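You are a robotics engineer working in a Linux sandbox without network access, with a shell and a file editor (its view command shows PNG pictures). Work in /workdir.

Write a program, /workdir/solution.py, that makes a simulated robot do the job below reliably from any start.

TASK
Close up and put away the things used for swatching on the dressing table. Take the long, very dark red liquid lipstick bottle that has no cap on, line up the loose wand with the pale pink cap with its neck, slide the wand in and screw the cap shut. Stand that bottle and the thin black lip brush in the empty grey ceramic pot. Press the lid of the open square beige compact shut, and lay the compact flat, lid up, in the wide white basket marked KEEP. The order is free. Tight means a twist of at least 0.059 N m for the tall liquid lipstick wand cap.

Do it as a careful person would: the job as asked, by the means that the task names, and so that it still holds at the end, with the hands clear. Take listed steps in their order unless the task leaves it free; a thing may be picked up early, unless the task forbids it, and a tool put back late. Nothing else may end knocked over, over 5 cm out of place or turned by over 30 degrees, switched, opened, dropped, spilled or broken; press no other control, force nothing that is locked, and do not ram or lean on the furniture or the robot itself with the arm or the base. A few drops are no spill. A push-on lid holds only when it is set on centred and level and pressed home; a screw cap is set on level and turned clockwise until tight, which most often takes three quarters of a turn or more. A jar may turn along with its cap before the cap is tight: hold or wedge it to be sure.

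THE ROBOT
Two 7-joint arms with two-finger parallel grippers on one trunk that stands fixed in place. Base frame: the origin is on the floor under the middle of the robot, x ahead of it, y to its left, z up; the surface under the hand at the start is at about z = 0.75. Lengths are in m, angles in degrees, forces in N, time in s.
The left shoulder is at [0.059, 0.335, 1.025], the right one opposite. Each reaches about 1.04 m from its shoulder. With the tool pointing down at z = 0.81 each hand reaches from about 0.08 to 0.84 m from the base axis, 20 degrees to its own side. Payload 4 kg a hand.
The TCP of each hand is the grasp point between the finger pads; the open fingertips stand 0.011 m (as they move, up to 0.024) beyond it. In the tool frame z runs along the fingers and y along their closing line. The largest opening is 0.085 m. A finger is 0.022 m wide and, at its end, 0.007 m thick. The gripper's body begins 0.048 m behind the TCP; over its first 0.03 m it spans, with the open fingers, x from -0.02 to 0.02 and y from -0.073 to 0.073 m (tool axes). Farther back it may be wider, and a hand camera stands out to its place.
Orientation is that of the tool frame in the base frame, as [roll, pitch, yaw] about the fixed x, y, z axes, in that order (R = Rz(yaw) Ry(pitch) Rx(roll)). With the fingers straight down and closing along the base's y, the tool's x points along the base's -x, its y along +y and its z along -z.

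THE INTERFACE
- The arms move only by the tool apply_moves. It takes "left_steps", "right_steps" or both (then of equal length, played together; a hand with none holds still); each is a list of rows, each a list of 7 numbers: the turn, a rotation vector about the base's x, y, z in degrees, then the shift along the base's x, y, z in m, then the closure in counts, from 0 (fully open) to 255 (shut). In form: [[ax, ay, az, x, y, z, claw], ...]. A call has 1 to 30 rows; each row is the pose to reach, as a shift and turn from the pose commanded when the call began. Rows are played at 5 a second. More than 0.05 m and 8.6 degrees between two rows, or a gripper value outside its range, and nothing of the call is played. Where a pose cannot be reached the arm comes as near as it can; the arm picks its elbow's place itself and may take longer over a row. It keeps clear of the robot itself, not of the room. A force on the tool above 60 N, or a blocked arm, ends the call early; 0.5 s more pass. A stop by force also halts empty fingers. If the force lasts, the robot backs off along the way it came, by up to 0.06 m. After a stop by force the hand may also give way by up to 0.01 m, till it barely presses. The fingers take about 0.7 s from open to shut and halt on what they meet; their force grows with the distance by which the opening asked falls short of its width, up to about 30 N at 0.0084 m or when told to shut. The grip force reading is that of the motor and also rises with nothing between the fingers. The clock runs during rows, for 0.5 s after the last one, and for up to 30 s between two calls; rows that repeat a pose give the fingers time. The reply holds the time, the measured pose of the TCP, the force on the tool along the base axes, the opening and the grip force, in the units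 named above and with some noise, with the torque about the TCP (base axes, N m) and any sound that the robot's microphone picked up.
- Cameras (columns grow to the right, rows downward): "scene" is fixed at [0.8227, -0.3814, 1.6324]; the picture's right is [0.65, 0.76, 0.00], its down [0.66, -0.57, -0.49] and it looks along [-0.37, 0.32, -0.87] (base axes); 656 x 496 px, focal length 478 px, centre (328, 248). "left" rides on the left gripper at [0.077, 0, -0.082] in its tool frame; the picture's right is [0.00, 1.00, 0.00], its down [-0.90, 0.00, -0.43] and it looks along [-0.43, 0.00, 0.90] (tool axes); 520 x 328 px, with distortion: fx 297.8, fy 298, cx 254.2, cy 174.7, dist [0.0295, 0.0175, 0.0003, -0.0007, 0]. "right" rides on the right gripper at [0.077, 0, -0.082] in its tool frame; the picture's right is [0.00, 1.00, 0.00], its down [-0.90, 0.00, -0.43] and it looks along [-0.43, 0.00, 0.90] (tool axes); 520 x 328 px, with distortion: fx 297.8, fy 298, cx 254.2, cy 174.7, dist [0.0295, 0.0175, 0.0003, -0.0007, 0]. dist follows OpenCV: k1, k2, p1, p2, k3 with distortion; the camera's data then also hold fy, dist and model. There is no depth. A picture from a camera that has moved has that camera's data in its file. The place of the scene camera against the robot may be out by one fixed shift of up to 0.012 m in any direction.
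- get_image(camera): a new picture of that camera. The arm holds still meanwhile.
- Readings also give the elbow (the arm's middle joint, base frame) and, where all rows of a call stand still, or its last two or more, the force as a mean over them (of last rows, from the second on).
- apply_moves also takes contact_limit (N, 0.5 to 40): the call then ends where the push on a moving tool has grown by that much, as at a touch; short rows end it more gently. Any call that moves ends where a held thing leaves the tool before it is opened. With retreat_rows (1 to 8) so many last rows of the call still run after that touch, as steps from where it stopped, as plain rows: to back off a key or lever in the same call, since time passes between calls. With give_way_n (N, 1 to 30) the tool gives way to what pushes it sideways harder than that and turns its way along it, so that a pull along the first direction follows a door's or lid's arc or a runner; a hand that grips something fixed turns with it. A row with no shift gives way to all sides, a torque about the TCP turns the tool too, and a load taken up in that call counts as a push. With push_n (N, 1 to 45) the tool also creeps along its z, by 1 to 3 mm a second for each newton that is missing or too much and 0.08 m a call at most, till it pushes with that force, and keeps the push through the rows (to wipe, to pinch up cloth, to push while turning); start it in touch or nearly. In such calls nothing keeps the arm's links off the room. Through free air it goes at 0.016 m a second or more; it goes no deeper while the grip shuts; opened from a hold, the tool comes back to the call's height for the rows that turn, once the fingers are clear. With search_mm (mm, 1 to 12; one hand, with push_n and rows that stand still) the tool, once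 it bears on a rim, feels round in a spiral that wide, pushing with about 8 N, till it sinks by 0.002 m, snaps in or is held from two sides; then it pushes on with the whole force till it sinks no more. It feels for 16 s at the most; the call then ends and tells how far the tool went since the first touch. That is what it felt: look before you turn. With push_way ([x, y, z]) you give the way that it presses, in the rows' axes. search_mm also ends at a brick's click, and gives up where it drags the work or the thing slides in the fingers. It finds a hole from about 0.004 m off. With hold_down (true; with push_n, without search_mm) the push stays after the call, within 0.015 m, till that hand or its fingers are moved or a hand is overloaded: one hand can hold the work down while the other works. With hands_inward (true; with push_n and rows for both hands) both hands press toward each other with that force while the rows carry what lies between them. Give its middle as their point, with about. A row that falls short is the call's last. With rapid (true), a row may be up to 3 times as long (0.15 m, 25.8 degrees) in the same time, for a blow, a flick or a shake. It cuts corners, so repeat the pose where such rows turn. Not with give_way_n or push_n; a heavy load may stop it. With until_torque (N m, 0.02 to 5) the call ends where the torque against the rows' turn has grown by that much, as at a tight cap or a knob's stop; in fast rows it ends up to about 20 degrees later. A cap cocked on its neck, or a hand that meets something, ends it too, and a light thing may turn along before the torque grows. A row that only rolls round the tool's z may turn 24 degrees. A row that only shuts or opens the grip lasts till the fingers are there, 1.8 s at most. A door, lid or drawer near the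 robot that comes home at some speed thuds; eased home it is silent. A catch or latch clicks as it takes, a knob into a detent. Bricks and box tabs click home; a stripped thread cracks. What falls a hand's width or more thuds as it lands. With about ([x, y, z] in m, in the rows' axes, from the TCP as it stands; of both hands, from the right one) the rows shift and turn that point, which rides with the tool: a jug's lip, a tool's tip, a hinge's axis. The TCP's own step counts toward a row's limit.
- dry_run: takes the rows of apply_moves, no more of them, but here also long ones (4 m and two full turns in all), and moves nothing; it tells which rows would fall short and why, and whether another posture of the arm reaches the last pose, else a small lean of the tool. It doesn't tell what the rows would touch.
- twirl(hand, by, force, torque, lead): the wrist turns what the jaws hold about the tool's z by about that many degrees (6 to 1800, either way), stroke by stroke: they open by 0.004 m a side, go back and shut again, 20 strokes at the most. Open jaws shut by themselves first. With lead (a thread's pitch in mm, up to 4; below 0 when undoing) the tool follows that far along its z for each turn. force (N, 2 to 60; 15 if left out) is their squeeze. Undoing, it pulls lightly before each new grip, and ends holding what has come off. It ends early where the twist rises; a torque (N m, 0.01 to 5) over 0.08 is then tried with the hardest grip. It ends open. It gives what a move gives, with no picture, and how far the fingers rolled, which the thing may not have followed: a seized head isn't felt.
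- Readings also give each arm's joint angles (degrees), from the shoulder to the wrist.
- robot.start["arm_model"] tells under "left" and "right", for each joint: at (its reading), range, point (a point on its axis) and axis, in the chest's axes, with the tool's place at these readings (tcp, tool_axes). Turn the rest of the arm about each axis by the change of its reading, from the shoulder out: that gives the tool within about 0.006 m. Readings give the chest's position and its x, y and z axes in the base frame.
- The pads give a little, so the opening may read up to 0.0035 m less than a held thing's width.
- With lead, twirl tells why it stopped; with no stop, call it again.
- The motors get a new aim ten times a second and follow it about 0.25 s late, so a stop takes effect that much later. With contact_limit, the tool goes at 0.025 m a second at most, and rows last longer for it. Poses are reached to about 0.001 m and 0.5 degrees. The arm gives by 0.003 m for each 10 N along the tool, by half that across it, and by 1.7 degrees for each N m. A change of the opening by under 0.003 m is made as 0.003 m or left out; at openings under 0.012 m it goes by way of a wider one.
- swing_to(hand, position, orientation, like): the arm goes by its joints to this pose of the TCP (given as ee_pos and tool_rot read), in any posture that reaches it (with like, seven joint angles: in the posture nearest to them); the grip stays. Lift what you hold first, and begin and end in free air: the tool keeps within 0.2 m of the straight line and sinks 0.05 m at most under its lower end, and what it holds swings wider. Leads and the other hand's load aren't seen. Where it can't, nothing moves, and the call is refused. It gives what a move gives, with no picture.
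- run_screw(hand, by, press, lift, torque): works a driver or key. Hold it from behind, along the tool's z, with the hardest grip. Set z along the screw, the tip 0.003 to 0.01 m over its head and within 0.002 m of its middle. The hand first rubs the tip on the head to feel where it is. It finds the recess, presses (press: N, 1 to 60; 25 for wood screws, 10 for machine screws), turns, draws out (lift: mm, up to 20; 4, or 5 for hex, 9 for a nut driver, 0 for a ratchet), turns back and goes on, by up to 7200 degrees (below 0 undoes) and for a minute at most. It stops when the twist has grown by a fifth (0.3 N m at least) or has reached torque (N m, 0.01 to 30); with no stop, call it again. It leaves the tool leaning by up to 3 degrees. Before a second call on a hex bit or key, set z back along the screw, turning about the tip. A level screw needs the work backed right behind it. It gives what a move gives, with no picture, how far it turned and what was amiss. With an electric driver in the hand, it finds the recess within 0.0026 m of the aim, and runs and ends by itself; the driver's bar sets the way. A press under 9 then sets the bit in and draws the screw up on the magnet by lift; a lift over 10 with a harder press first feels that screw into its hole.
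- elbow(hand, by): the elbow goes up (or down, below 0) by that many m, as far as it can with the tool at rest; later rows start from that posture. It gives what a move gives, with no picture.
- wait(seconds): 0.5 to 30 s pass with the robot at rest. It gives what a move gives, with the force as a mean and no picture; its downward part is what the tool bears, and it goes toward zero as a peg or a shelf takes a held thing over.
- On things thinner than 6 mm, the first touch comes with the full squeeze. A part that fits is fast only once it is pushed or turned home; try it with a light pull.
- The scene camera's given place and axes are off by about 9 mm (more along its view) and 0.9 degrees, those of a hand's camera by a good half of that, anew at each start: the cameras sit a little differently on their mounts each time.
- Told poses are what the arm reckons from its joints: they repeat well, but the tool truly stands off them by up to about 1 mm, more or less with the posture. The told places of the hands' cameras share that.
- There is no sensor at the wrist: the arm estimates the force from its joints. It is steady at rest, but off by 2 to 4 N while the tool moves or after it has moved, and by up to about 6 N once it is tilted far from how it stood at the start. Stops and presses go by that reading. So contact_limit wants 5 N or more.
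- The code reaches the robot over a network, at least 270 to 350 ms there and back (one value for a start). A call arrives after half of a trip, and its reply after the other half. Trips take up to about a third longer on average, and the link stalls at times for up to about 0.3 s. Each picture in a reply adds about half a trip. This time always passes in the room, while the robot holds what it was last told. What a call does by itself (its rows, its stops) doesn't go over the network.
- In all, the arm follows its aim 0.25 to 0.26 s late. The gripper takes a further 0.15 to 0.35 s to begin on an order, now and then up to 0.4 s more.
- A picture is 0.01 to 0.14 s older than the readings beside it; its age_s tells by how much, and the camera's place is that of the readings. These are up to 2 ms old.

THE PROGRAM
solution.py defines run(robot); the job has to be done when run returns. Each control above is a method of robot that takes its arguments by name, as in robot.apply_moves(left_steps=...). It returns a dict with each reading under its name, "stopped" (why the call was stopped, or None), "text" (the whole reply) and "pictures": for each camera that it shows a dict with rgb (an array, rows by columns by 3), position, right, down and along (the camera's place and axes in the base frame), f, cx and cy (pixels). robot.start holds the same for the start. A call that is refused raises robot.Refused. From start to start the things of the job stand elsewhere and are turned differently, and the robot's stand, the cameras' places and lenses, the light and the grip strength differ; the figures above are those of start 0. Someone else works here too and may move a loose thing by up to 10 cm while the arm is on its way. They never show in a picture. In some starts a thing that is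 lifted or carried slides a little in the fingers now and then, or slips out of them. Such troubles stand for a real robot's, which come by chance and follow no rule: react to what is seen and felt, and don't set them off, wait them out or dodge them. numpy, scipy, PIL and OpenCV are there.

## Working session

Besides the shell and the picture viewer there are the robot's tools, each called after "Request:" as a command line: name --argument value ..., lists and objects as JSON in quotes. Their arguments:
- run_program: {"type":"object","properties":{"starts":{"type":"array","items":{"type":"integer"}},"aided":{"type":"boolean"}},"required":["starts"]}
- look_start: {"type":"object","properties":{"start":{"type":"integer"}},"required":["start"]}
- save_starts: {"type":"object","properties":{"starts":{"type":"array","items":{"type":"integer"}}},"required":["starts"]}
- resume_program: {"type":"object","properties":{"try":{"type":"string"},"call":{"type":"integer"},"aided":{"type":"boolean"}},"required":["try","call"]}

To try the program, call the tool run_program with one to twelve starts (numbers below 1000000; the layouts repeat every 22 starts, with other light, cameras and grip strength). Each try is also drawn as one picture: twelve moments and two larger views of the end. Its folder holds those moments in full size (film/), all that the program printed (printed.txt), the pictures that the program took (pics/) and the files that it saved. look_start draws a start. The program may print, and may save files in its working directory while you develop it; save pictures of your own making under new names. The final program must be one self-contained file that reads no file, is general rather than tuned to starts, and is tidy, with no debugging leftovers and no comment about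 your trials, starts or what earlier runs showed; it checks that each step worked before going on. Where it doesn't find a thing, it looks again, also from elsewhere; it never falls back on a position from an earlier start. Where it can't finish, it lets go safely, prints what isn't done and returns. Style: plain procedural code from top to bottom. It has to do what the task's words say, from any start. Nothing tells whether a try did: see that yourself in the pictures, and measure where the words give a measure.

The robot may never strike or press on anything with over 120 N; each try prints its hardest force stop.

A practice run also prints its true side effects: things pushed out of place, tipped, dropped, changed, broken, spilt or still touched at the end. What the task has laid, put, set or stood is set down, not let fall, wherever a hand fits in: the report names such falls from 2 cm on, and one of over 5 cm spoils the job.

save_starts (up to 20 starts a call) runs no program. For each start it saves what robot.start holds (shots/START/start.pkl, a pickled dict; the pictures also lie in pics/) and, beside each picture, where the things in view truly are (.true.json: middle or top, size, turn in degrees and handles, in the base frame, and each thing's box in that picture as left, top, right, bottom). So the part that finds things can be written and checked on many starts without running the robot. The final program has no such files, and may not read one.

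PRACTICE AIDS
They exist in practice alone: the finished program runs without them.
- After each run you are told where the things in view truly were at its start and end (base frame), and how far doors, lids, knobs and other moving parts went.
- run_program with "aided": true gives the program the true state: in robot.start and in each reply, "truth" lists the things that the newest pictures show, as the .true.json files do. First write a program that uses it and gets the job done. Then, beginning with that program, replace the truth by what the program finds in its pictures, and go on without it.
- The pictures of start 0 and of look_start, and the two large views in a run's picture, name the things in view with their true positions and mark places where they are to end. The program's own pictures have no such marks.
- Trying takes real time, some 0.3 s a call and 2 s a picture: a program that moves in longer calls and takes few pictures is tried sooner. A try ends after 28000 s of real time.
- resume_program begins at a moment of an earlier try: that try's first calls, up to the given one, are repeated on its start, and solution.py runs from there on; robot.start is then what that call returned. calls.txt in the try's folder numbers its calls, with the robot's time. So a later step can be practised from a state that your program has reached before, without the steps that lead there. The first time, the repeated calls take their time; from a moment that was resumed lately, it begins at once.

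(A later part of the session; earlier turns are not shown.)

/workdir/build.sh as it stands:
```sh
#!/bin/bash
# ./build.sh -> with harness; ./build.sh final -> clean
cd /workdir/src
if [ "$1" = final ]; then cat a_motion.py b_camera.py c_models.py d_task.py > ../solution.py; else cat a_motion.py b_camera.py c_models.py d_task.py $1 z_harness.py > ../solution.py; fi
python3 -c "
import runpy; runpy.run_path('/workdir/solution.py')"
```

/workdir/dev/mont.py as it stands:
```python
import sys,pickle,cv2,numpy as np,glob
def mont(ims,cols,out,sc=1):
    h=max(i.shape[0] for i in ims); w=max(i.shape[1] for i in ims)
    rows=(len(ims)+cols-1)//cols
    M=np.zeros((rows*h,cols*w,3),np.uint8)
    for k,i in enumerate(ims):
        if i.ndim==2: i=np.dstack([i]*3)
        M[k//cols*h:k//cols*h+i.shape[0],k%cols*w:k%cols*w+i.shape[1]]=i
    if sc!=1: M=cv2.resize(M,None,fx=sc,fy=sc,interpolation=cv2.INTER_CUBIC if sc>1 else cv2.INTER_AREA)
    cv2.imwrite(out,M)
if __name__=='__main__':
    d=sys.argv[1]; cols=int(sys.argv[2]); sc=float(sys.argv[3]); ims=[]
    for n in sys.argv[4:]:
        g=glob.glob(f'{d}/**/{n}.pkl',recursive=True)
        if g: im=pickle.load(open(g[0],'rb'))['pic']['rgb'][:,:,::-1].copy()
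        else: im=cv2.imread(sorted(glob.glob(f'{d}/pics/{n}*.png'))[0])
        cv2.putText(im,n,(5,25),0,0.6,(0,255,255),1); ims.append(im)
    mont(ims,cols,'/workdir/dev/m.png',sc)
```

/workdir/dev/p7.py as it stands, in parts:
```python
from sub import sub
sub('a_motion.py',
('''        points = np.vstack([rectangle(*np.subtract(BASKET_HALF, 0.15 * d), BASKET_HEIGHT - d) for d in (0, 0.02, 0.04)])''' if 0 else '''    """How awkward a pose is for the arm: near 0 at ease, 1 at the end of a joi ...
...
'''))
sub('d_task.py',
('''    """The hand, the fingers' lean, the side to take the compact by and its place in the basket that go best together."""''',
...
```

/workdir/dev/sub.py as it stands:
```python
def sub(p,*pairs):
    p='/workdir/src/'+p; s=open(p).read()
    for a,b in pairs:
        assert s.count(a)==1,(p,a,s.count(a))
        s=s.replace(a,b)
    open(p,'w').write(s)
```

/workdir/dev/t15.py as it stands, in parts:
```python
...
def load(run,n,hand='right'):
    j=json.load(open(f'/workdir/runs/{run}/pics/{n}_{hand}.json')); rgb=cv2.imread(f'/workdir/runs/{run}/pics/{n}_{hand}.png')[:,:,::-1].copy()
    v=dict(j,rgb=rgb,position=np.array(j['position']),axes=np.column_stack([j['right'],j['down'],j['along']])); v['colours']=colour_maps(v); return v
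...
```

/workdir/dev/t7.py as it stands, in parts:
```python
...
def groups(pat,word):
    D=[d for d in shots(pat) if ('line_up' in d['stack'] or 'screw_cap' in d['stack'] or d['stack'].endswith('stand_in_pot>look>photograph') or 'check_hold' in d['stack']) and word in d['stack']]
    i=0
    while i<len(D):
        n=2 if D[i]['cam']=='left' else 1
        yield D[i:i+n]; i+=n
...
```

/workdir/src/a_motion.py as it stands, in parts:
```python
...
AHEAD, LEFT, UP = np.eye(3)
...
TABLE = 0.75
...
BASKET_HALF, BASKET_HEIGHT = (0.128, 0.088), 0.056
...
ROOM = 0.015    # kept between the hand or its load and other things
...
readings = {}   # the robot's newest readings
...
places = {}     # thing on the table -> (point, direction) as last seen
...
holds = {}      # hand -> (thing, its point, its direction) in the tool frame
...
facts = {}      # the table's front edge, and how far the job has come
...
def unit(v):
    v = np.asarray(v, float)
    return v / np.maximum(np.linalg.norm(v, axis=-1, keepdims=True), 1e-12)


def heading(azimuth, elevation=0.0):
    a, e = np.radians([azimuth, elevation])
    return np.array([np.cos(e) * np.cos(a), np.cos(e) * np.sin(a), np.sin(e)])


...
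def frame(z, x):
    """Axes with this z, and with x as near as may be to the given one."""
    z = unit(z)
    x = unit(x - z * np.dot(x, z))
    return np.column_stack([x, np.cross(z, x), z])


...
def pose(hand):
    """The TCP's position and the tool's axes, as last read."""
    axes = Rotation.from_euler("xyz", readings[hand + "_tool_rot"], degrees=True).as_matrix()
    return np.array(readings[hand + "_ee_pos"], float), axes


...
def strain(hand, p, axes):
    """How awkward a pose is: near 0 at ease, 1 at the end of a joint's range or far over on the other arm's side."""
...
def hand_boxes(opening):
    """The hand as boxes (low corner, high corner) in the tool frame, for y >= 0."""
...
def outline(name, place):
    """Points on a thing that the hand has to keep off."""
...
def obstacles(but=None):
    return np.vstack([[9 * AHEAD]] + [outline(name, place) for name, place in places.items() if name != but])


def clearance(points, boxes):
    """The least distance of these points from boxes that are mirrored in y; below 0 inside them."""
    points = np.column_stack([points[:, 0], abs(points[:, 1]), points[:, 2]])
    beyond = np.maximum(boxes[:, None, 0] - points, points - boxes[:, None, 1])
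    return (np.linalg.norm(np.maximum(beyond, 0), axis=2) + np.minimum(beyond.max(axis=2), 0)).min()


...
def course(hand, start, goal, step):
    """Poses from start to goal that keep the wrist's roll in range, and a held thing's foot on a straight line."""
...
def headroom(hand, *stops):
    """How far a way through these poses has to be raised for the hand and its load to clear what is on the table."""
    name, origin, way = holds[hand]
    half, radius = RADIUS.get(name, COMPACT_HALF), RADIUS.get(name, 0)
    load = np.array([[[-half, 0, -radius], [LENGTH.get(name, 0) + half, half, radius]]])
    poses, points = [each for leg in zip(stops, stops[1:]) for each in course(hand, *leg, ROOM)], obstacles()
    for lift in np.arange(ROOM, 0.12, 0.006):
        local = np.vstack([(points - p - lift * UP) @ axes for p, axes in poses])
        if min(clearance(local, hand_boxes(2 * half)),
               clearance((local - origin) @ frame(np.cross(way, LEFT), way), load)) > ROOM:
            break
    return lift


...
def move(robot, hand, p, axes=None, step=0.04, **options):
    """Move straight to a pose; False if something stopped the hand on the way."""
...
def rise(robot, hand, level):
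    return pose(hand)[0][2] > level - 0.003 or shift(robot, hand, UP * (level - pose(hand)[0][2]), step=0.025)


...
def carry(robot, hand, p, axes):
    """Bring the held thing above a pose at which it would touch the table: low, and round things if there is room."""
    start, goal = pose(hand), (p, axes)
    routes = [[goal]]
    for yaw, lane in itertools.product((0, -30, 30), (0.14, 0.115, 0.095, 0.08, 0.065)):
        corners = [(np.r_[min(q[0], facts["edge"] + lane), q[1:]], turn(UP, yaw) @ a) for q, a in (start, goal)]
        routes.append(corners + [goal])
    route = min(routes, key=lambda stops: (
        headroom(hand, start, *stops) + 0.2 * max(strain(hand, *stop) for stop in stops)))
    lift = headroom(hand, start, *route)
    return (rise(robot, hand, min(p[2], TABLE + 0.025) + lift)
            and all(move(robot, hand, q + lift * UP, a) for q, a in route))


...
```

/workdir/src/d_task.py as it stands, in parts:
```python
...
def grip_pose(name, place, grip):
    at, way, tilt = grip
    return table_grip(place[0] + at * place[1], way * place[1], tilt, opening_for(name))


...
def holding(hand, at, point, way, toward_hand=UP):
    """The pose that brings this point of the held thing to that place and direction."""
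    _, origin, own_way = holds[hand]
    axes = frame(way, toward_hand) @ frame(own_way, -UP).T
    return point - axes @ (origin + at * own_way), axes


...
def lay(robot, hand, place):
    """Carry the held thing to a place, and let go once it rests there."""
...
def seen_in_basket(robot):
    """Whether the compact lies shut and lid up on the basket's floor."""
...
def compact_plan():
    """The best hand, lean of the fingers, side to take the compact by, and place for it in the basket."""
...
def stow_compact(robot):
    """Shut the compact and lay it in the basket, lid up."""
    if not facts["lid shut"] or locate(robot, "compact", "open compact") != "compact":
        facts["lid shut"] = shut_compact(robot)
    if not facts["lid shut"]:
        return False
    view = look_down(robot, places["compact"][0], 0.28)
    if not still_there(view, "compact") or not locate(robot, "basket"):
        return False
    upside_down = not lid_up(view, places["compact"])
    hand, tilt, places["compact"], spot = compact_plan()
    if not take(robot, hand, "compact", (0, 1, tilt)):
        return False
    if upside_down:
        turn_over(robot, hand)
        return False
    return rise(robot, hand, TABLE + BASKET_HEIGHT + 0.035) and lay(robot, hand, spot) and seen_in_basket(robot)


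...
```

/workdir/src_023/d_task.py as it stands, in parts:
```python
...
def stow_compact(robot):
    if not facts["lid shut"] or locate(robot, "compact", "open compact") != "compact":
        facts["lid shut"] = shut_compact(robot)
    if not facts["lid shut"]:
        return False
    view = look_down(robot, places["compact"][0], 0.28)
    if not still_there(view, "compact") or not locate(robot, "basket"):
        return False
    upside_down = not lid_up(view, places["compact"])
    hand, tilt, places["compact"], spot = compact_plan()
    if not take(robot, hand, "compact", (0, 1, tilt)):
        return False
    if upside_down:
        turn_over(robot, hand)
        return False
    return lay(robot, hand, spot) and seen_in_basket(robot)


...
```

Request:
resume_program --try "028_start194" --call 41 --aided true

```text
start 194: the program ran to its end; ended at 91 s after 2 calls; force stops 0; side effects: blush is still touched; blush lid is still touched; picture: runs/030_start194/film.png
truly, at the start (base frame, m): lip brush middle [0.453, -0.18, 0.753], turned -90.0 degrees; brush pot top [0.745, -0.066, 0.754], turned -172.0 degrees; tall liquid lipstick middle [0.484, 0.15, 0.758], turned -90.0 degrees; blush compact lid middle [0.621, -0.139, 0.793], turned to 80.0 degrees (shut 0.0, open 135.0); blush compact middle [0.649, -0.124, 0.754], turned 118.0 degrees; keep basket top [0.738, 0.139, 0.752], turned 82.0 degrees; tall liquid lipstick wand cap middle [0.535, 0.29, 0.758], turned -90.0 degrees; keep basket middle [0.738, 0.139, 0.778], turned 82.0 degrees; round liquid lipstick wand cap middle [0.71, 0.432, 0.758], turned -139.0 degrees; round liquid lipstick middle [0.695, 0.449, 0.758], turned -139.0 degrees; brush pot middle [0.745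, -0.066, 0.792], turned -172.0 degrees
truly, at the end (base frame, m): lip brush middle [0.453, -0.18, 0.753], turned -90.0 degrees; tall liquid lipstick middle [0.484, 0.15, 0.758], turned -90.0 degrees; blush compact lid middle [0.652, -0.123, 0.833], turned to -0.0 degrees (shut 0.0, open 135.0); blush compact middle [0.652, -0.123, 0.825], turned 118.0 degrees; keep basket top [0.738, 0.139, 0.752], turned 82.0 degrees; brush pot middle [0.745, -0.066, 0.792], turned -172.0 degrees; parcel scale tare button middle [0.879, -0.03, 0.769], slid to -0.0 (shut 0.0, open 0.002); cooler door middle [0.837, -0.315, 0.88], turned to 0.0 degrees (shut 0.0, open 115.0); desk calendar middle [0.92, -0.155, 0.785], turned -90.0 degrees; keep basket middle [0.738, 0.139, 0.778], turned 82.0 degrees; parcel scale middle [0.965, 0.025, 0.759], turned -90.0 degrees; cosmetics cooler middle [0.955, -0.315, 0.875], turned -90.0 degrees; cosmetics cooler cord middle [1.093, -0.136, 0.766]; tall liquid lipstick wand cap middle [0.535, 0.29, 0.758], turned -90.0 degrees
truly, parts that move: blush compact lid turns from 0 (shut) to 135 (open) degrees: 80 at the start, -0 to 80 on the way, -0 at the end; lipstick carton flap turns from 0 (shut) to 170 (open) degrees: -0 at the start, -0 to -0 on the way, -0 at the end; lipstick carton flap turns from 0 (shut) to 170 (open) degrees: -0 at the start, -0 to -0 on the way, -0 at the end; cooler door turns from 0 (shut) to 115 (open) degrees: 0 at the start, 0 to 0 on the way, 0 at the end; parcel scale tare button slides from 0 (shut) to 2 (open) mm: -0 at the start, -0 to -0 on the way, -0 at the end; right unit top drawer slides from 0 (shut) to 400 (open) mm: 0 at the start, 0 to 0 on the way, 0 at the end; lipstick carton flap turns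 from 0 (shut) to 170 (open) degrees: -0 at the start, -0 to -0 on the way, -0 at the end; right unit second drawer slides from 0 (shut) to 400 (open) mm: 0 at the start, 0 to 0 on the way, 0 at the end
{'stopped': None, 'left_ee_pos': [0.6526, -0.1249, 0.8407], 'left_tool_rot': [179.9, -19.7, -62.1], 'left_ft_force': [-0.2, 0.4, -2.4], 'left_ft_torque': [-0.3, -0.2, 0.06], 'left_grip_width': 0.0679, 'left_grip_force': 38.3, 'left_joint angles': [31.0, 59.1, -6.8, 51.7, -4.4, 52.1, 30.7], 'left_elbow': [0.372, 0.1489, 1.2419], "left joints allow a turn about the tool's z of": [170.0, -230.0]}
scene brush pot {'name': 'brush pot', 'top': [0.745, -0.066, 0.754], 'size': [0.04, 0.04], 'yaw': -172.0} -172.0 None
scene blush compact [0.652, -0.123, 0.825] 118.0 0
scene brush pot [0.745, -0.066, 0.792] -172.0 0
left brush pot {'name': 'brush pot', 'top': [0.745, -0.066, 0.754], 'size': [0.04, 0.04], 'yaw': -172.0} -172.0 None
left blush compact [0.652, -0.123, 0.825] 118.0 0
left brush pot [0.745, -0.066, 0.792] -172.0 0
```

Request:
resume_program --try "028_start194" --call 42 --aided true

```text
start 194: the program ran to its end; ended at 97 s after 2 calls; force stops 0; side effects: brush pot was pushed out of place; blush is still touched; blush lid is still touched; picture: runs/031_start194/film.png
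truly, at the start (base frame, m): lip brush middle [0.453, -0.18, 0.753], turned -90.0 degrees; brush pot top [0.745, -0.066, 0.754], turned -172.0 degrees; tall liquid lipstick middle [0.484, 0.15, 0.758], turned -90.0 degrees; blush compact lid middle [0.621, -0.139, 0.793], turned to 80.0 degrees (shut 0.0, open 135.0); blush compact middle [0.649, -0.124, 0.754], turned 118.0 degrees; keep basket top [0.738, 0.139, 0.752], turned 82.0 degrees; tall liquid lipstick wand cap middle [0.535, 0.29, 0.758], turned -90.0 degrees; keep basket middle [0.738, 0.139, 0.778], turned 82.0 degrees; round liquid lipstick wand cap middle [0.71, 0.432, 0.758], turned -139.0 degrees; round liquid lipstick middle [0.695, 0.449, 0.758], turned -139.0 degrees; brush pot middle [0.745, -0.066, 0.792], turned -172.0 degrees
truly, at the end (base frame, m): lip brush middle [0.453, -0.18, 0.753], turned -90.0 degrees; tall liquid lipstick middle [0.484, 0.15, 0.758], turned -90.0 degrees; blush compact lid middle [0.76, 0.138, 0.827], turned to -0.0 degrees (shut 0.0, open 135.0); blush compact middle [0.76, 0.138, 0.82], turned 173.0 degrees; keep basket middle [0.738, 0.139, 0.778], turned 82.0 degrees; brush pot middle [0.769, -0.04, 0.792], turned 154.0 degrees; parcel scale tare button middle [0.879, -0.03, 0.769], slid to -0.0 (shut 0.0, open 0.002); swatch tile middle [0.835, 0.343, 0.753], turned 0.0 degrees; parcel scale middle [0.965, 0.025, 0.759], turned -90.0 degrees; tall liquid lipstick wand cap middle [0.535, 0.29, 0.758], turned -90.0 degrees; make-up remover spray middle [1.07, 0.19, 0.862], turned -70.0 degrees; desk calendar middle [0.92, -0.155, 0.785], turned -90.0 degrees; cosmetics cooler cord middle [1.093, -0.136, 0.766]; cooler door middle [0.837, -0.315, 0.88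], turned to 0.0 degrees (shut 0.0, open 115.0)
truly, parts that move: blush compact lid turns from 0 (shut) to 135 (open) degrees: 80 at the start, -0 to 80 on the way, -0 at the end; parcel scale tare button slides from 0 (shut) to 2 (open) mm: -0 at the start, -0 to -0 on the way, -0 at the end; cooler door turns from 0 (shut) to 115 (open) degrees: 0 at the start, 0 to 0 on the way, 0 at the end
{'stopped': None, 'left_ee_pos': [0.762, 0.1381, 0.8358], 'left_tool_rot': [-180.0, -20.4, -7.6], 'left_ft_force': [-0.5, -0.7, 0.2], 'left_ft_torque': [0.08, -0.19, 0.22], 'left_grip_width': 0.0679, 'left_grip_force': 38.3, 'left_joint angles': [21.7, 54.4, 11.4, 63.3, -9.0, 42.9, -3.5], 'left_elbow': [0.381, 0.2089, 1.2689], "left joints allow a turn about the tool's z of": [210.0, -200.0]}
scene blush compact [0.76, 0.138, 0.82] 173.0 0
scene brush pot [0.769, -0.04, 0.792] 154.0 0
left blush compact [0.76, 0.138, 0.82] 173.0 0
left brush pot [0.769, -0.04, 0.792] 154.0 0
```

View /workdir/dev/m.png

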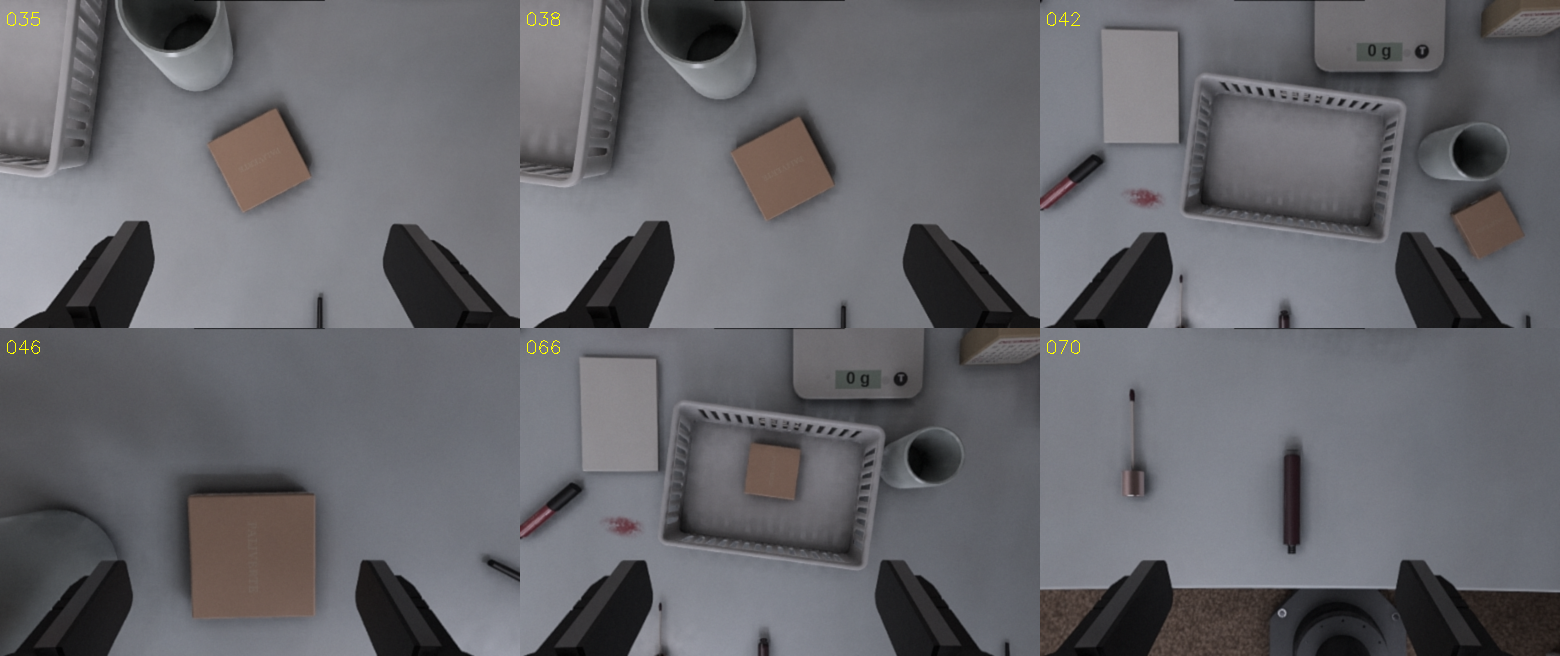

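```bash
cd /workdir && ./build.sh final && python3 - <<'E'
import pickle,glob,numpy as np
for f in sorted(glob.glob('runs/029_start194/v*.pkl'))[:14]:
    d=pickle.load(open(f,'rb'))
    print(f[-9:], d['stack'][:50], {k:np.round(v[0][:2],3).tolist() for k,v in d['places'].items()})
E
cd dev; ls; python3 mont.py ../runs/028_start194 2 1.5 006 009 013 015
```

```text
v000l.pkl  {}
v000r.pkl  {}
v004l.pkl survey>photograph {}
v006l.pkl survey>look>photograph {}
v009r.pkl survey>photograph {}
v011r.pkl survey>look>photograph {}
v013r.pkl attempt>stow_compact>shut_compact>locate>confirm>l {'basket': [0.738, 0.142], 'pot': [0.746, -0.063], 'bottle': [0.534, 0.151], 'wand': [0.491, 0.291], 'brush': [0.53, -0.177]}
v016r.pkl attempt>stow_compact>shut_compact>look>photograph {'basket': [0.738, 0.142], 'pot': [0.746, -0.063], 'bottle': [0.534, 0.151], 'wand': [0.491, 0.291], 'brush': [0.53, -0.177], 'open compact': [0.652, -0.123]}
v027r.pkl attempt>stow_compact>shut_compact>locate>confirm>l {'basket': [0.738, 0.142], 'pot': [0.746, -0.063], 'bottle': [0.534, 0.151], 'wand': [0.491, 0.291], 'brush': [0.53, -0.177]}
v029r.pkl attempt>stow_compact>look_down>look>photograph {'basket': [0.738, 0.142], 'pot': [0.746, -0.063], 'bottle': [0.534, 0.151], 'wand': [0.491, 0.291], 'brush': [0.53, -0.177], 'compact': [0.655, -0.122]}
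v032l.pkl attempt>stow_compact>locate>confirm>look_down>look {'pot': [0.746, -0.063], 'bottle': [0.534, 0.151], 'wand': [0.491, 0.291], 'brush': [0.53, -0.177], 'compact': [0.655, -0.122]}
v035l.pkl attempt>stow_compact>take>look>photograph {'pot': [0.746, -0.063], 'bottle': [0.534, 0.151], 'wand': [0.491, 0.291], 'brush': [0.53, -0.177], 'compact': [0.655, -0.122], 'basket': [0.737, 0.141]}
v045r.pkl attempt>stow_compact>locate>confirm>look_down>look {'pot': [0.746, -0.063], 'bottle': [0.534, 0.151], 'wand': [0.491, 0.291], 'brush': [0.53, -0.177], 'basket': [0.737, 0.141]}
v047r.pkl attempt>stow_compact>locate>confirm>look_down>look {'pot': [0.746, -0.063], 'bottle': [0.534, 0.151], 'wand': [0.491, 0.291], 'brush': [0.53, -0.177], 'basket': [0.737, 0.141]}
base.py
common.py
e1.py
e2.py
e3.py
e4.py
e5.py
e6.py
k1.py
k2.py
k3.py
k4.py
kin.py
lg.sh
lid.pkl
m.png
m0.png
m1.png
m2.png
m3.png
mont.py
mounts.pkl
p1.py
p2.py
p3.py
p4.py
p5.py
p6.py
p7.py
pick.py
plan.py
plan_old.py
show.py
sub.py
sum.py
t1.py
t10.py
t11.py
t12.py
t13.py
t14.py
t15.py
t16.py
t17.py
t18.py
t2.py
t3.py
t4.py
t5.py
t6.py
t7.py
t8.py
t9.py
tab.py
v1.py
vis.py
```

View /workdir/dev/m.png

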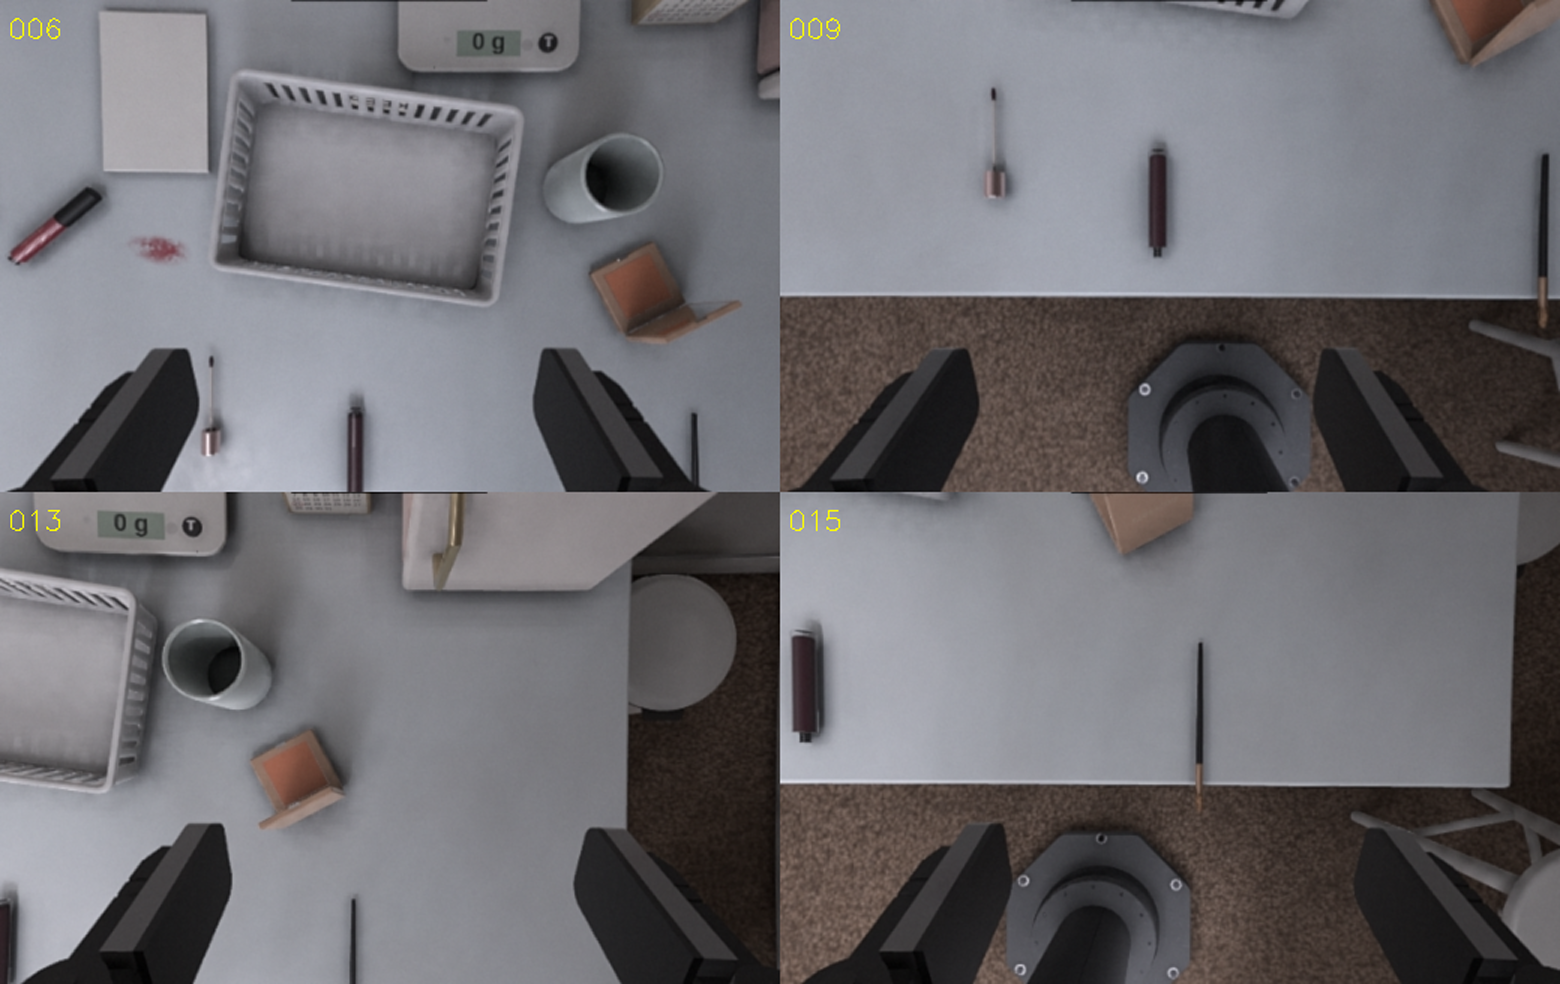

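```bash
cd /workdir && python3 - <<'E'
import glob,re,collections,numpy as np
ev=collections.defaultdict(list)
n=0
for f in sorted(glob.glob('runs/0[12]*/log.txt')):
    if int(f[5:8])<17: continue
    n+=1; last={}; prev=[]
    for l in open(f):
        for k in ('pot','bas'):
            m=re.search(k+r'\(\(([-\d.]+),([-\d.]+),([-\d.]+)\),([-\d.]+)',l)
            if m:
                v=np.array(list(map(float,m.groups())))
                if k in last:
                    d=np.hypot(*(v-last[k])[:2]); a=abs((v[3]-last[k][3]+180)%360-180)
                    if d>0.0015 or a>1.5:
                        st=re.search(r'([a-z_<>]+>[a-z_<>]+)',l)
                        ev[(k,st.group(1) if st else '')].append((f[5:17],round(d*1000),round(a)))
                last[k]=v
print(n,'logs')
for k,v in ev.items(): print(k,len(v),'max mm',max(x[1] for x in v),'max deg',max(x[2] for x in v),[x for x in v if x[1]>6][:8])
E
cat dev/sub.py; cat src/e_inject.py
```

```text
73 logs
('bas', 'attempt>stow_compact>lay>travel') 4 max mm 163 max deg 13 [('018_start91/', 163, 11), ('018_start99/', 121, 13)]
('bas', 'attempt>stow_compact>lay>travel>rise') 2 max mm 6 max deg 3 []
('bas', 'attempt>stow_compact>lay>feel') 1 max mm 9 max deg 2 [('018_start91/', 9, 2)]
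('bas', 'attempt>stow_compact>take>feel') 2 max mm 2 max deg 0 []
('bas', 'attempt>free_hands>lay_aside>lay>travel') 1 max mm 9 max deg 0 [('018_start99/', 9, 0)]
('pot', 'attempt>stand_in_pot>release>set_fingers') 13 max mm 3 max deg 3 []
('bas', 'attempt>close_lipstick>travel') 2 max mm 14 max deg 6 [('019_start114', 13, 5), ('019_start114', 14, 6)]
('pot', 'attempt>stand_in_pot') 4 max mm 3 max deg 2 []
('bas', 'attempt>stow_compact>lay>carry><genexpr>') 1 max mm 4 max deg 0 []
('bas', 'attempt>close_lipstick>lay_ready>take') 2 max mm 8 max deg 2 [('022_start147', 8, 1), ('022_start147', 8, 2)]
('bas', 'attempt>close_lipstick>lay_ready>take>feel') 2 max mm 6 max deg 2 []
('bas', 'attempt>close_lipstick>take') 1 max mm 2 max deg 0 []
('pot', 'attempt>stand_in_pot>lay_ready>take>feel') 1 max mm 8 max deg 0 [('022_start147', 8, 0)]
('bas', 'attempt>stow_compact>take') 1 max mm 2 max deg 0 []
def sub(p,*pairs):
    p='/workdir/src/'+p; s=open(p).read()
    for a,b in pairs:
        assert s.count(a)==1,(p,a,s.count(a))
        s=s.replace(a,b)
    open(p,'w').write(s)


# ======== fault injection (dev only): open the fingers at a random moment of a carry
class _Faulty:
    def __init__(s, robot):
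        s._r = robot; s.left = {}; s.drops = {}
        s.rng = np.random.default_rng(abs(round(robot.start["left_ee_pos"][0] * 1e4) + round(robot.start["right_ee_pos"][1] * 1e4)))
    def __getattr__(s, name):
        if name != "apply_moves": return getattr(s._r, name)
        def call(**kw):
            st = _stack(); hand = "left" if "left_steps" in kw else "right"; rows = kw[hand + "_steps"]
            if "take>set_fingers" in st: s.left.pop(hand, None)
            kind = next((k for k in ("stow_compact>lay", "present", "carry_to_pot", "lower_into_pot") if k in st), None)
            if hand not in holds or not kind or "release" in st: return s._r.apply_moves(**kw)
            what = holds[hand][0]
            if hand not in s.left:
                n = {"compact": 26, "bottle": 30, "wand": 36}.get(what, 50)
                s.left[hand] = s.rng.integers(3, n) if s.drops.get(what, 0) < (2 if what in ("compact", "capped bottle") else 1) else 999
            k = s.left[hand]; s.left[hand] -= len(rows)
            if not 0 <= k < len(rows): return s._r.apply_moves(**kw)
            s.drops[what] = s.drops.get(what, 0) + 1
            c = int(max(0, 255 * (1 - (readings[hand + "_grip_width"] + .007) / .085)))
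            rows = rows[:k] + [r[:6] + [c] for r in (rows + rows[-1:] * 5)[k:k + 5]]
            s._r.apply_moves(**dict(kw, **{hand + "_steps": rows}))
            r = s._r.apply_moves(**{hand + "_steps": [[0] * 6 + [255]]})
            return dict(r, stopped=f"INJ {what} {kind}                    ")
        return call
_run2 = run
def run(robot):
    _run2(_Faulty(robot))
```

```bash
cd /workdir/dev && python3 - <<'E'
from sub import sub
sub('a_motion.py',
('''    return (rise(robot, hand, min(p[2], TABLE + 0.025) + lift)
            and all(move(robot, hand, q + lift * UP, a) for q, a in route))
''','''    return all(move(robot, hand, q + lift * UP, a) for q, a in (start, *route))
'''),
('''    for lift in np.arange(ROOM, 0.12, 0.006):
''','''    for lift in np.arange(ROOM + (BASKET_HEIGHT if name == "compact" else 0), 0.12, 0.006):
'''))
sub('d_task.py',
('''    return rise(robot, hand, TABLE + BASKET_HEIGHT + 0.035) and lay(robot, hand, spot) and seen_in_basket(robot)
''','''    return lay(robot, hand, spot) and seen_in_basket(robot)
'''))
E
cat plan.py; cat common.py | head -60; ls ../shots | head -50 | tr '\n' ' '
```

```text
# kinematic mock: runs the lipstick and pot plans for every layout, prints spots and lifts
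import json,glob,numpy as np,sys,time
src=''.join(open(f'/workdir/src/{f}.py').read() for f in('a_motion','b_camera','c_models','d_task')); exec(src)
def setpose(h,p,a): readings[h+'_ee_pos']=p; readings[h+'_tool_rot']=Rotation.from_matrix(a).as_euler('xyz',degrees=True)
worst=[0]
def move(robot,hand,p,axes=None,step=.04,**k):
    axes=pose(hand)[1] if axes is None else axes
    worst[0]=max([worst[0]]+[strain(hand,*q) for q in course(hand,pose(hand),(p,axes),.02)]); setpose(hand,p,axes); return True
_h=headroom; L=[]
def headroom(*a): L.append(_h(*a)); return L[-1]
def grab(h,n,g):
    p,a=grip_pose(n,places[n],g); setpose(h,p,a); pt,w=places.pop(n); holds[h]=(n,(pt-p)@a*[1,0,1],unit(w@a*[1,0,1]))
def rep(tag):
    s=f'{tag} L{min(L)*1000:.0f}b{np.argmin(L)} s{worst[0]:.2f}'; L.clear(); worst[0]=0; return s
def stage(h,n,g,ly=-1):
    st=held(h); f=lambda pl,pts:(effort(h,*holding(h,0,*pl),opening_for(n),pts)+grip_effort(h,n,pl,g,pts)+20*max(0,ly-middle(n,pl)[1])+carry_effort(n,st,pl))
    pl=free_place(n,f); carry(0,h,*holding(h,0,*pl)); del holds[h]; places[n]=pl; m=middle(n,pl)
    return rep(f'{n[:3]}({m[0]-facts["edge"]:.3f},{m[1]:.2f},{azimuth_of(pl[1]):.0f})')
for s in map(int,sys.argv[1:]) if sys.argv[1:] else range(22):
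    T={}
    for f in glob.glob(f'/workdir/shots/{s}/pics/*.true.json')+glob.glob(f'/workdir/shots/{s+22}/pics/*.true.json'):
        d=json.load(open(f))
        for t in (d if isinstance(d,list) else d.get('things',d)):
            if 'centre' in t: T[t['name']]=t
    try:
        b=np.array(T['tall liquid lipstick']['centre']); o=(b-[.434,.1,0])*[1,1,0]; places.clear(); holds.clear(); facts['edge']=.357+o[0]; readings['chest position']=[0,0,1.025]
        places['basket']=(np.array(T['keep basket']['centre'])*[1,1,0]+TABLE*UP,heading(T['keep basket']['yaw'])); places['pot']=(np.array(T['brush pot']['centre'])*[1,1,0]+TABLE*UP,AHEAD)
    except KeyError as e: print(s,e); continue
    places['bottle']=(o+[.39,.1,.7585],AHEAD); places['wand']=(o+[.44,.24,.7585],AHEAD); places['brush']=(o+[.477,-.23,.7535],-AHEAD)
    t=time.time(); out=[]
    grab('left','wand',(.012,1,0)); out.append(stage('left','wand',WAND_GRIP,.18))
    grab('right','bottle',BODY_GRIP); facts['misses']=1; s2=work_spot(); out.append(f'miss({s2[0]-facts["edge"]:.3f},{s2[1]:.2f})'); facts['misses']=0; sp=work_spot(); present(0,'right',*bottle_poses(sp)[0]); out.append(rep(f'spot({sp[0]-facts["edge"]:.3f},{sp[1]:.2f})'))
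    grab('left','wand',WAND_GRIP); present(0,'left',*wand_pose(.03)); out.append(rep('W')); del holds['left']; holds['right']=('capped bottle',*holds['right'][1:])
    move(0,'right',*bottle_poses(sp)[1]); move(0,'left',*cap_pose(0)); out.append(stage('right','capped bottle',POT_GRIPS['capped bottle']))
    n='capped bottle'; grab('right',n,POT_GRIPS[n]); carry_to_pot(0,n,pot_side(n)); out.append(rep('P')); del holds['right']
    n='brush'; g=min(((.078,w,0) for w in(1,-1)),key=lambda g:grip_effort('right',n,places[n],g,obstacles(n))); grab('right',n,g); out.append(stage('right',n,POT_GRIPS[n]))
    grab('right',n,POT_GRIPS[n]); carry_to_pot(0,n,pot_side(n)); out.append(rep('P'))
    print(s,' | '.join(out).replace('0.','.'),f'{time.time()-t:.0f}s')
import json,pickle,numpy as np,cv2
def load(s):
    return pickle.load(open(f'/workdir/shots/{s}/start.pkl','rb'))
def truth(s):
    T={}
    for c in ('left','right','scene'):
        for t in json.load(open(f'/workdir/shots/{s}/pics/000_{c}.true.json'))['things']:
            T[t['name']+('_goal' if 'top' in t else '')]=t
    return T
def hd(a): return np.array([np.cos(np.radians(a)),np.sin(np.radians(a)),0])
def true_places(T):
    """T: dict by name -> places as the program keeps them."""
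    P={}
    def flat(c,z=0.75): return np.array([c[0],c[1],z])
    if 'keep basket' in T: P['basket']=(flat(T['keep basket']['centre']),hd(T['keep basket']['yaw']))
    if 'brush pot' in T: P['pot']=(flat(T['brush pot']['centre']),hd(0))
    if 'blush compact' in T:
        shut='blush compact lid' in T and T['blush compact lid']['now']<20
        P['compact' if shut else 'open compact']=(flat(T['blush compact']['centre']),hd(T['blush compact']['yaw']-90))
    for n,k,L,r,sg in (('bottle','tall liquid lipstick',.092,.0085,1),('wand','tall liquid lipstick wand cap',.094,.0085,-1),('brush','lip brush',.148,.0035,1)):
        if k in T:
            d=sg*hd(T[k]['yaw']-90); P[n]=(flat(T[k]['centre'],.75+r)-d*L/2,d)
    return P
0 1 10 11 12 13 14 15 16 17 18 19 2 20 21 22 23 24 25 26 27 28 29 3 30 31 32 33 34 35 36 37 38 39 4 5 6 7 8 9 
```

```bash
cd /workdir/dev && cat > flown.py <<'E'
# kinematic mock: least clearance of the path really flown with the compact, per layout, with the compact displaced at random
import json,glob,numpy as np,sys
from multiprocessing import Pool
SRC=sys.argv[1]
exec(''.join(open(f'/workdir/{SRC}/{f}.py').read() for f in('a_motion','b_camera','c_models','d_task')))
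def setpose(h,p,a): readings[h+'_ee_pos']=p; readings[h+'_tool_rot']=Rotation.from_matrix(a).as_euler('xyz',degrees=True)
W={}
def move(robot,hand,p,axes=None,step=.04,**k):
    axes=pose(hand)[1] if axes is None else axes
    pts=np.vstack([outline(n,places[n]) for n in('pot','basket')])
    for q,a in course(hand,pose(hand),(p,axes),.005):
        loc=(pts-q)@a; c=clearance(loc,hand_boxes(.068))
        _,o,w=holds[hand]; c=min(c,clearance((loc-o)@frame(np.cross(w,LEFT),w),np.array([[[-.034,0,0],[.034,.034,.015]]])))
        W['c']=min(W['c'],c); W['s']=max(W['s'],strain(hand,q,a)); W['z']=max(W['z'],q[2])
    W['n']+=1; setpose(hand,p,axes); return True
def layout(s):
    T={}
    for f in glob.glob(f'/workdir/shots/{s}/pics/*.true.json')+glob.glob(f'/workdir/shots/{s+22}/pics/*.true.json'):
        for t in json.load(open(f))['things']:
            if 'centre' in t: T[t['name']]=t
    flat=lambda n:np.array(T[n]['centre'])*[1,1,0]+TABLE*UP
    try: o=(flat('tall liquid lipstick')-[.434,.1,0])*[1,1,0]; flat('keep basket'),flat('brush pot'),flat('blush compact')
    except KeyError as e: return f'{s} {e}'
    rng=np.random.default_rng(s); out=[]
    while len(out)<10:
        places.clear(); holds.clear(); facts['edge']=.357+o[0]; readings['chest position']=[0,0,1.025]
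        places['basket']=(flat('keep basket'),heading(T['keep basket']['yaw'])); places['pot']=(flat('brush pot'),AHEAD)
        places['bottle']=(o+[.39,.1,.7585],AHEAD); places['wand']=(o+[.44,.24,.7585],AHEAD); places['brush']=(o+[.477,-.23,.7535],-AHEAD)
        pl=(flat('blush compact')+(heading(rng.uniform(0,360))*rng.uniform(.04,.1) if out else 0),heading(T['blush compact']['yaw']))
        if out and (pl[0][0]<facts['edge']+.04 or np.linalg.norm(obstacles()[:,:2]-pl[0][:2],axis=1).min()<.055): continue
        places['compact']=pl
        h,tilt,pl,spot=compact_plan(); p,a=grip_pose('compact',pl,(0,1,tilt)); setpose(h,p+.006*UP,a); del places['compact']
        g=clearance((np.vstack([outline(n,places[n]) for n in('pot','basket')])-p)@a,hand_boxes(.083))
        holds[h]=('compact',(pl[0]-pose(h)[0])@a*[1,0,1],unit(pl[1]@a*[1,0,1])); W.update(c=1,s=0,z=0,n=0)
        carry(0,h,*holding(h,0,*spot)); out.append(f"{W['c']*1000:.0f}"+('L' if W['n']>2 else '')+('H' if W['z']>.86 else '')+(f"(s{W['s']:.1f})" if W['s']>.6 else '')+(f"(g{g*1000:.0f})" if g<.008 else ''))
    return f'{s} '+' '.join(out)
with Pool() as P: print('\n'.join(P.map(layout,range(22))))
E
echo OLD; OMP_NUM_THREADS=1 python3 flown.py src_026; echo NEW; OMP_NUM_THREADS=1 python3 flown.py src
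```

```text
OLD
0 6 6 6 6 6 6 6 6 6 6
1 6 6 6 6 6 6 6 6 6 6
2 6 6 6 3 6 6 3 3 3 3
3 6 6 6 6 6 6 6 6 6 6
4 6 6 6 6 4 6 6 6 4 6
5 4 6 4 4 4 2(g1) 4 6 4 4
6 6 6 6 6 6 6 6 6 6 6
7 6 6 6 6 6 6L 6 6 6 6
8 5 6 6 5 6 5 6 6 5 6
9 6 6 6 6 6 6 6 6 6 6
10 6 6 6 6 6 6 6 6 6 6
11 6 6 6 6 6 6 6 6 6 6
12 6 6 6 5 6 6 6 6 2 6
13 6 6 6 6 6 6 6 6 6 6
14 6 4 6 6 6 6 6 3 6 6
15 6 6 6 6 6 6 6 6 6 6
16 4 6 2 6 6 6 6 6 4 4
17 6 6 6 6 6 6 6 6 6 6
18 6L(g6) 5 6L 6L 5 5 6L(s1.1) 6L(s1.1) 6L(s0.7) 6L
19 'keep basket'
20 6 6 6 6 6 6 6 6 6 6
21 6 6 6 4 6 6 6 6 6 6
NEW
0 0 1 1 1 0 1 1 1 1 1
1 1 0 1 0 0 1 0 0 1 0
2 1 1 0 2L 0 1 2L 2L 2L 2L
3 1 1 1 0 1 1 1 0 1 1
4 1 0 0 1 2L 1 0 0 2L 0
5 2L 1 2L 2L 2L 2L(g1) 2L 1 2L 2L
6 1 1 1 1 0 0 1 0 1 1
7 1 1 1 0 1 2L 1 1 1 1
8 0 1 1 0 1 0 1 1 1 1
9 1 1 1 1 1 1 1 1 1 1
10 1 1 1 1 1 0 0 1 1 1
11 1 1 1 1 1 1 1 1 1 1
12 1 0 1 1 1 0 1 1 1L 0
13 0 1 1 1 0 1 0 1 0 0
14 0 2L 1 1 1 0 1 5 0 0
15 1 1 1 1 1 1 1 1 1 1
16 2L 0 2L 1 1 0 0 1 2L 2L
17 1 1 1 1 1 1 1 1 1 1
18 2L(g6) 2L 2L 2L 2L 0 2L(s1.0) 2L(s1.0) 2L(s0.6) 2L
19 'keep basket'
20 1 1 1 1 0 1 0 1 1 1
21 1 1 1 2L 1 1 1 1 1 1
```

```bash
cd /workdir/dev && sed -i 's/\[\[\[-.034,0,0\],\[.034,.034,.015\]\]\]/[[[-.034,0,-.015],[.034,.034,0]]]/; s/        carry(0,h,\*holding(h,0,\*spot));/        SRC=="src_026" and rise(0,h,TABLE+BASKET_HEIGHT+.035); carry(0,h,*holding(h,0,*spot));/' flown.py && echo OLD; OMP_NUM_THREADS=1 python3 flown.py src_026; echo NEW; OMP_NUM_THREADS=1 python3 flown.py src
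```

```text
OLD
0 7 6 10 10 7 10 10 10 6 10
1 1 3 7 3 3 3 3 3 7 4
2 -0 3 1 1 0 -1 2 4 4 2
3 10 6 6 6 10 10 10 6 10 10
4 6 7 2 6 2 1 2 7 1 7
5 5 5 5 3 2 2(g1) 3 5 3 5
6 6 10 10 6 7 7 11 7 6 11
7 2 6 2 3 2 0 6 6 3 6
8 6 6 10 3 6 7 10 6 10 10
9 10 6 6 6 6 6 7 6 6 10
10 7 6 6 6 6 1 1 0 4 6
11 10 10 10 10 10 10 10 10 10 10
12 7 4 6 5 7 4 3 5 3 3
13 6 6 10 6 6 10 6 10 6 6
14 3 5 10 10 6 0 10 8 1 3
15 10 10 10 10 10 10 10 10 10 10
16 4 3 1 3 7 2 4 2 6 6
17 10 10 10 10 10 10 10 10 10 10
18 0(g6) 2 4 3 1 -1 -7L(s1.1) -4(s1.0) -7L(s0.7) 5
19 'keep basket'
20 10 10 11 10 11 10 10 10 10 10
21 6 5 6 3 3 6 6 6 10 5
NEW
0 15 16 16 16 15 16 16 16 16 16
1 16 15 16 15 15 16 15 15 16 15
2 16 16 15 17L 15 16 17L 17L 17L 17L
3 16 16 16 15 16 16 16 15 16 16
4 16 15 15 16 17L 16 15 15 17L 15
5 17L 16 17L 17L 17L 2L(g1) 17L 16 17L 17L
6 16 16 16 16 15 15 16 15 16 16
7 16 16 16 15 16 17L 16 16 16 16
8 15 16 16 15 16 15 16 16 16 16
9 16 16 16 16 16 16 16 16 16 16
10 16 16 16 16 16 15 15 16 16 16
11 16 16 16 16 16 16 16 16 16 16
12 16 15 16 16 16 15 16 16 10L 15
13 15 16 16 15 15 16 15 16 15 15
14 15 17L 16 16 16 15 16 19 15 15
15 16 16 16 16 16 16 16 16 16 16
16 17L 15 17L 14 16 15 15 16 17L 17L
17 16 16 16 16 16 16 16 16 16 16
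18 8L(g6) 17L 17L 17L 17L 15 17L(s1.0) 17L(s1.0) 17L(s0.6) 17L
19 'keep basket'
20 16 16 16 16 15 16 15 16 16 16
21 16 16 16 17L 16 16 16 16 16 16
```

```bash
cd /workdir && cat src/{a_motion,b_camera,c_models,d_task,z_harness,e_inject}.py > solution.py && python3 -c "
import runpy; runpy.run_path('/workdir/solution.py')"
```

```text
(no output)
```

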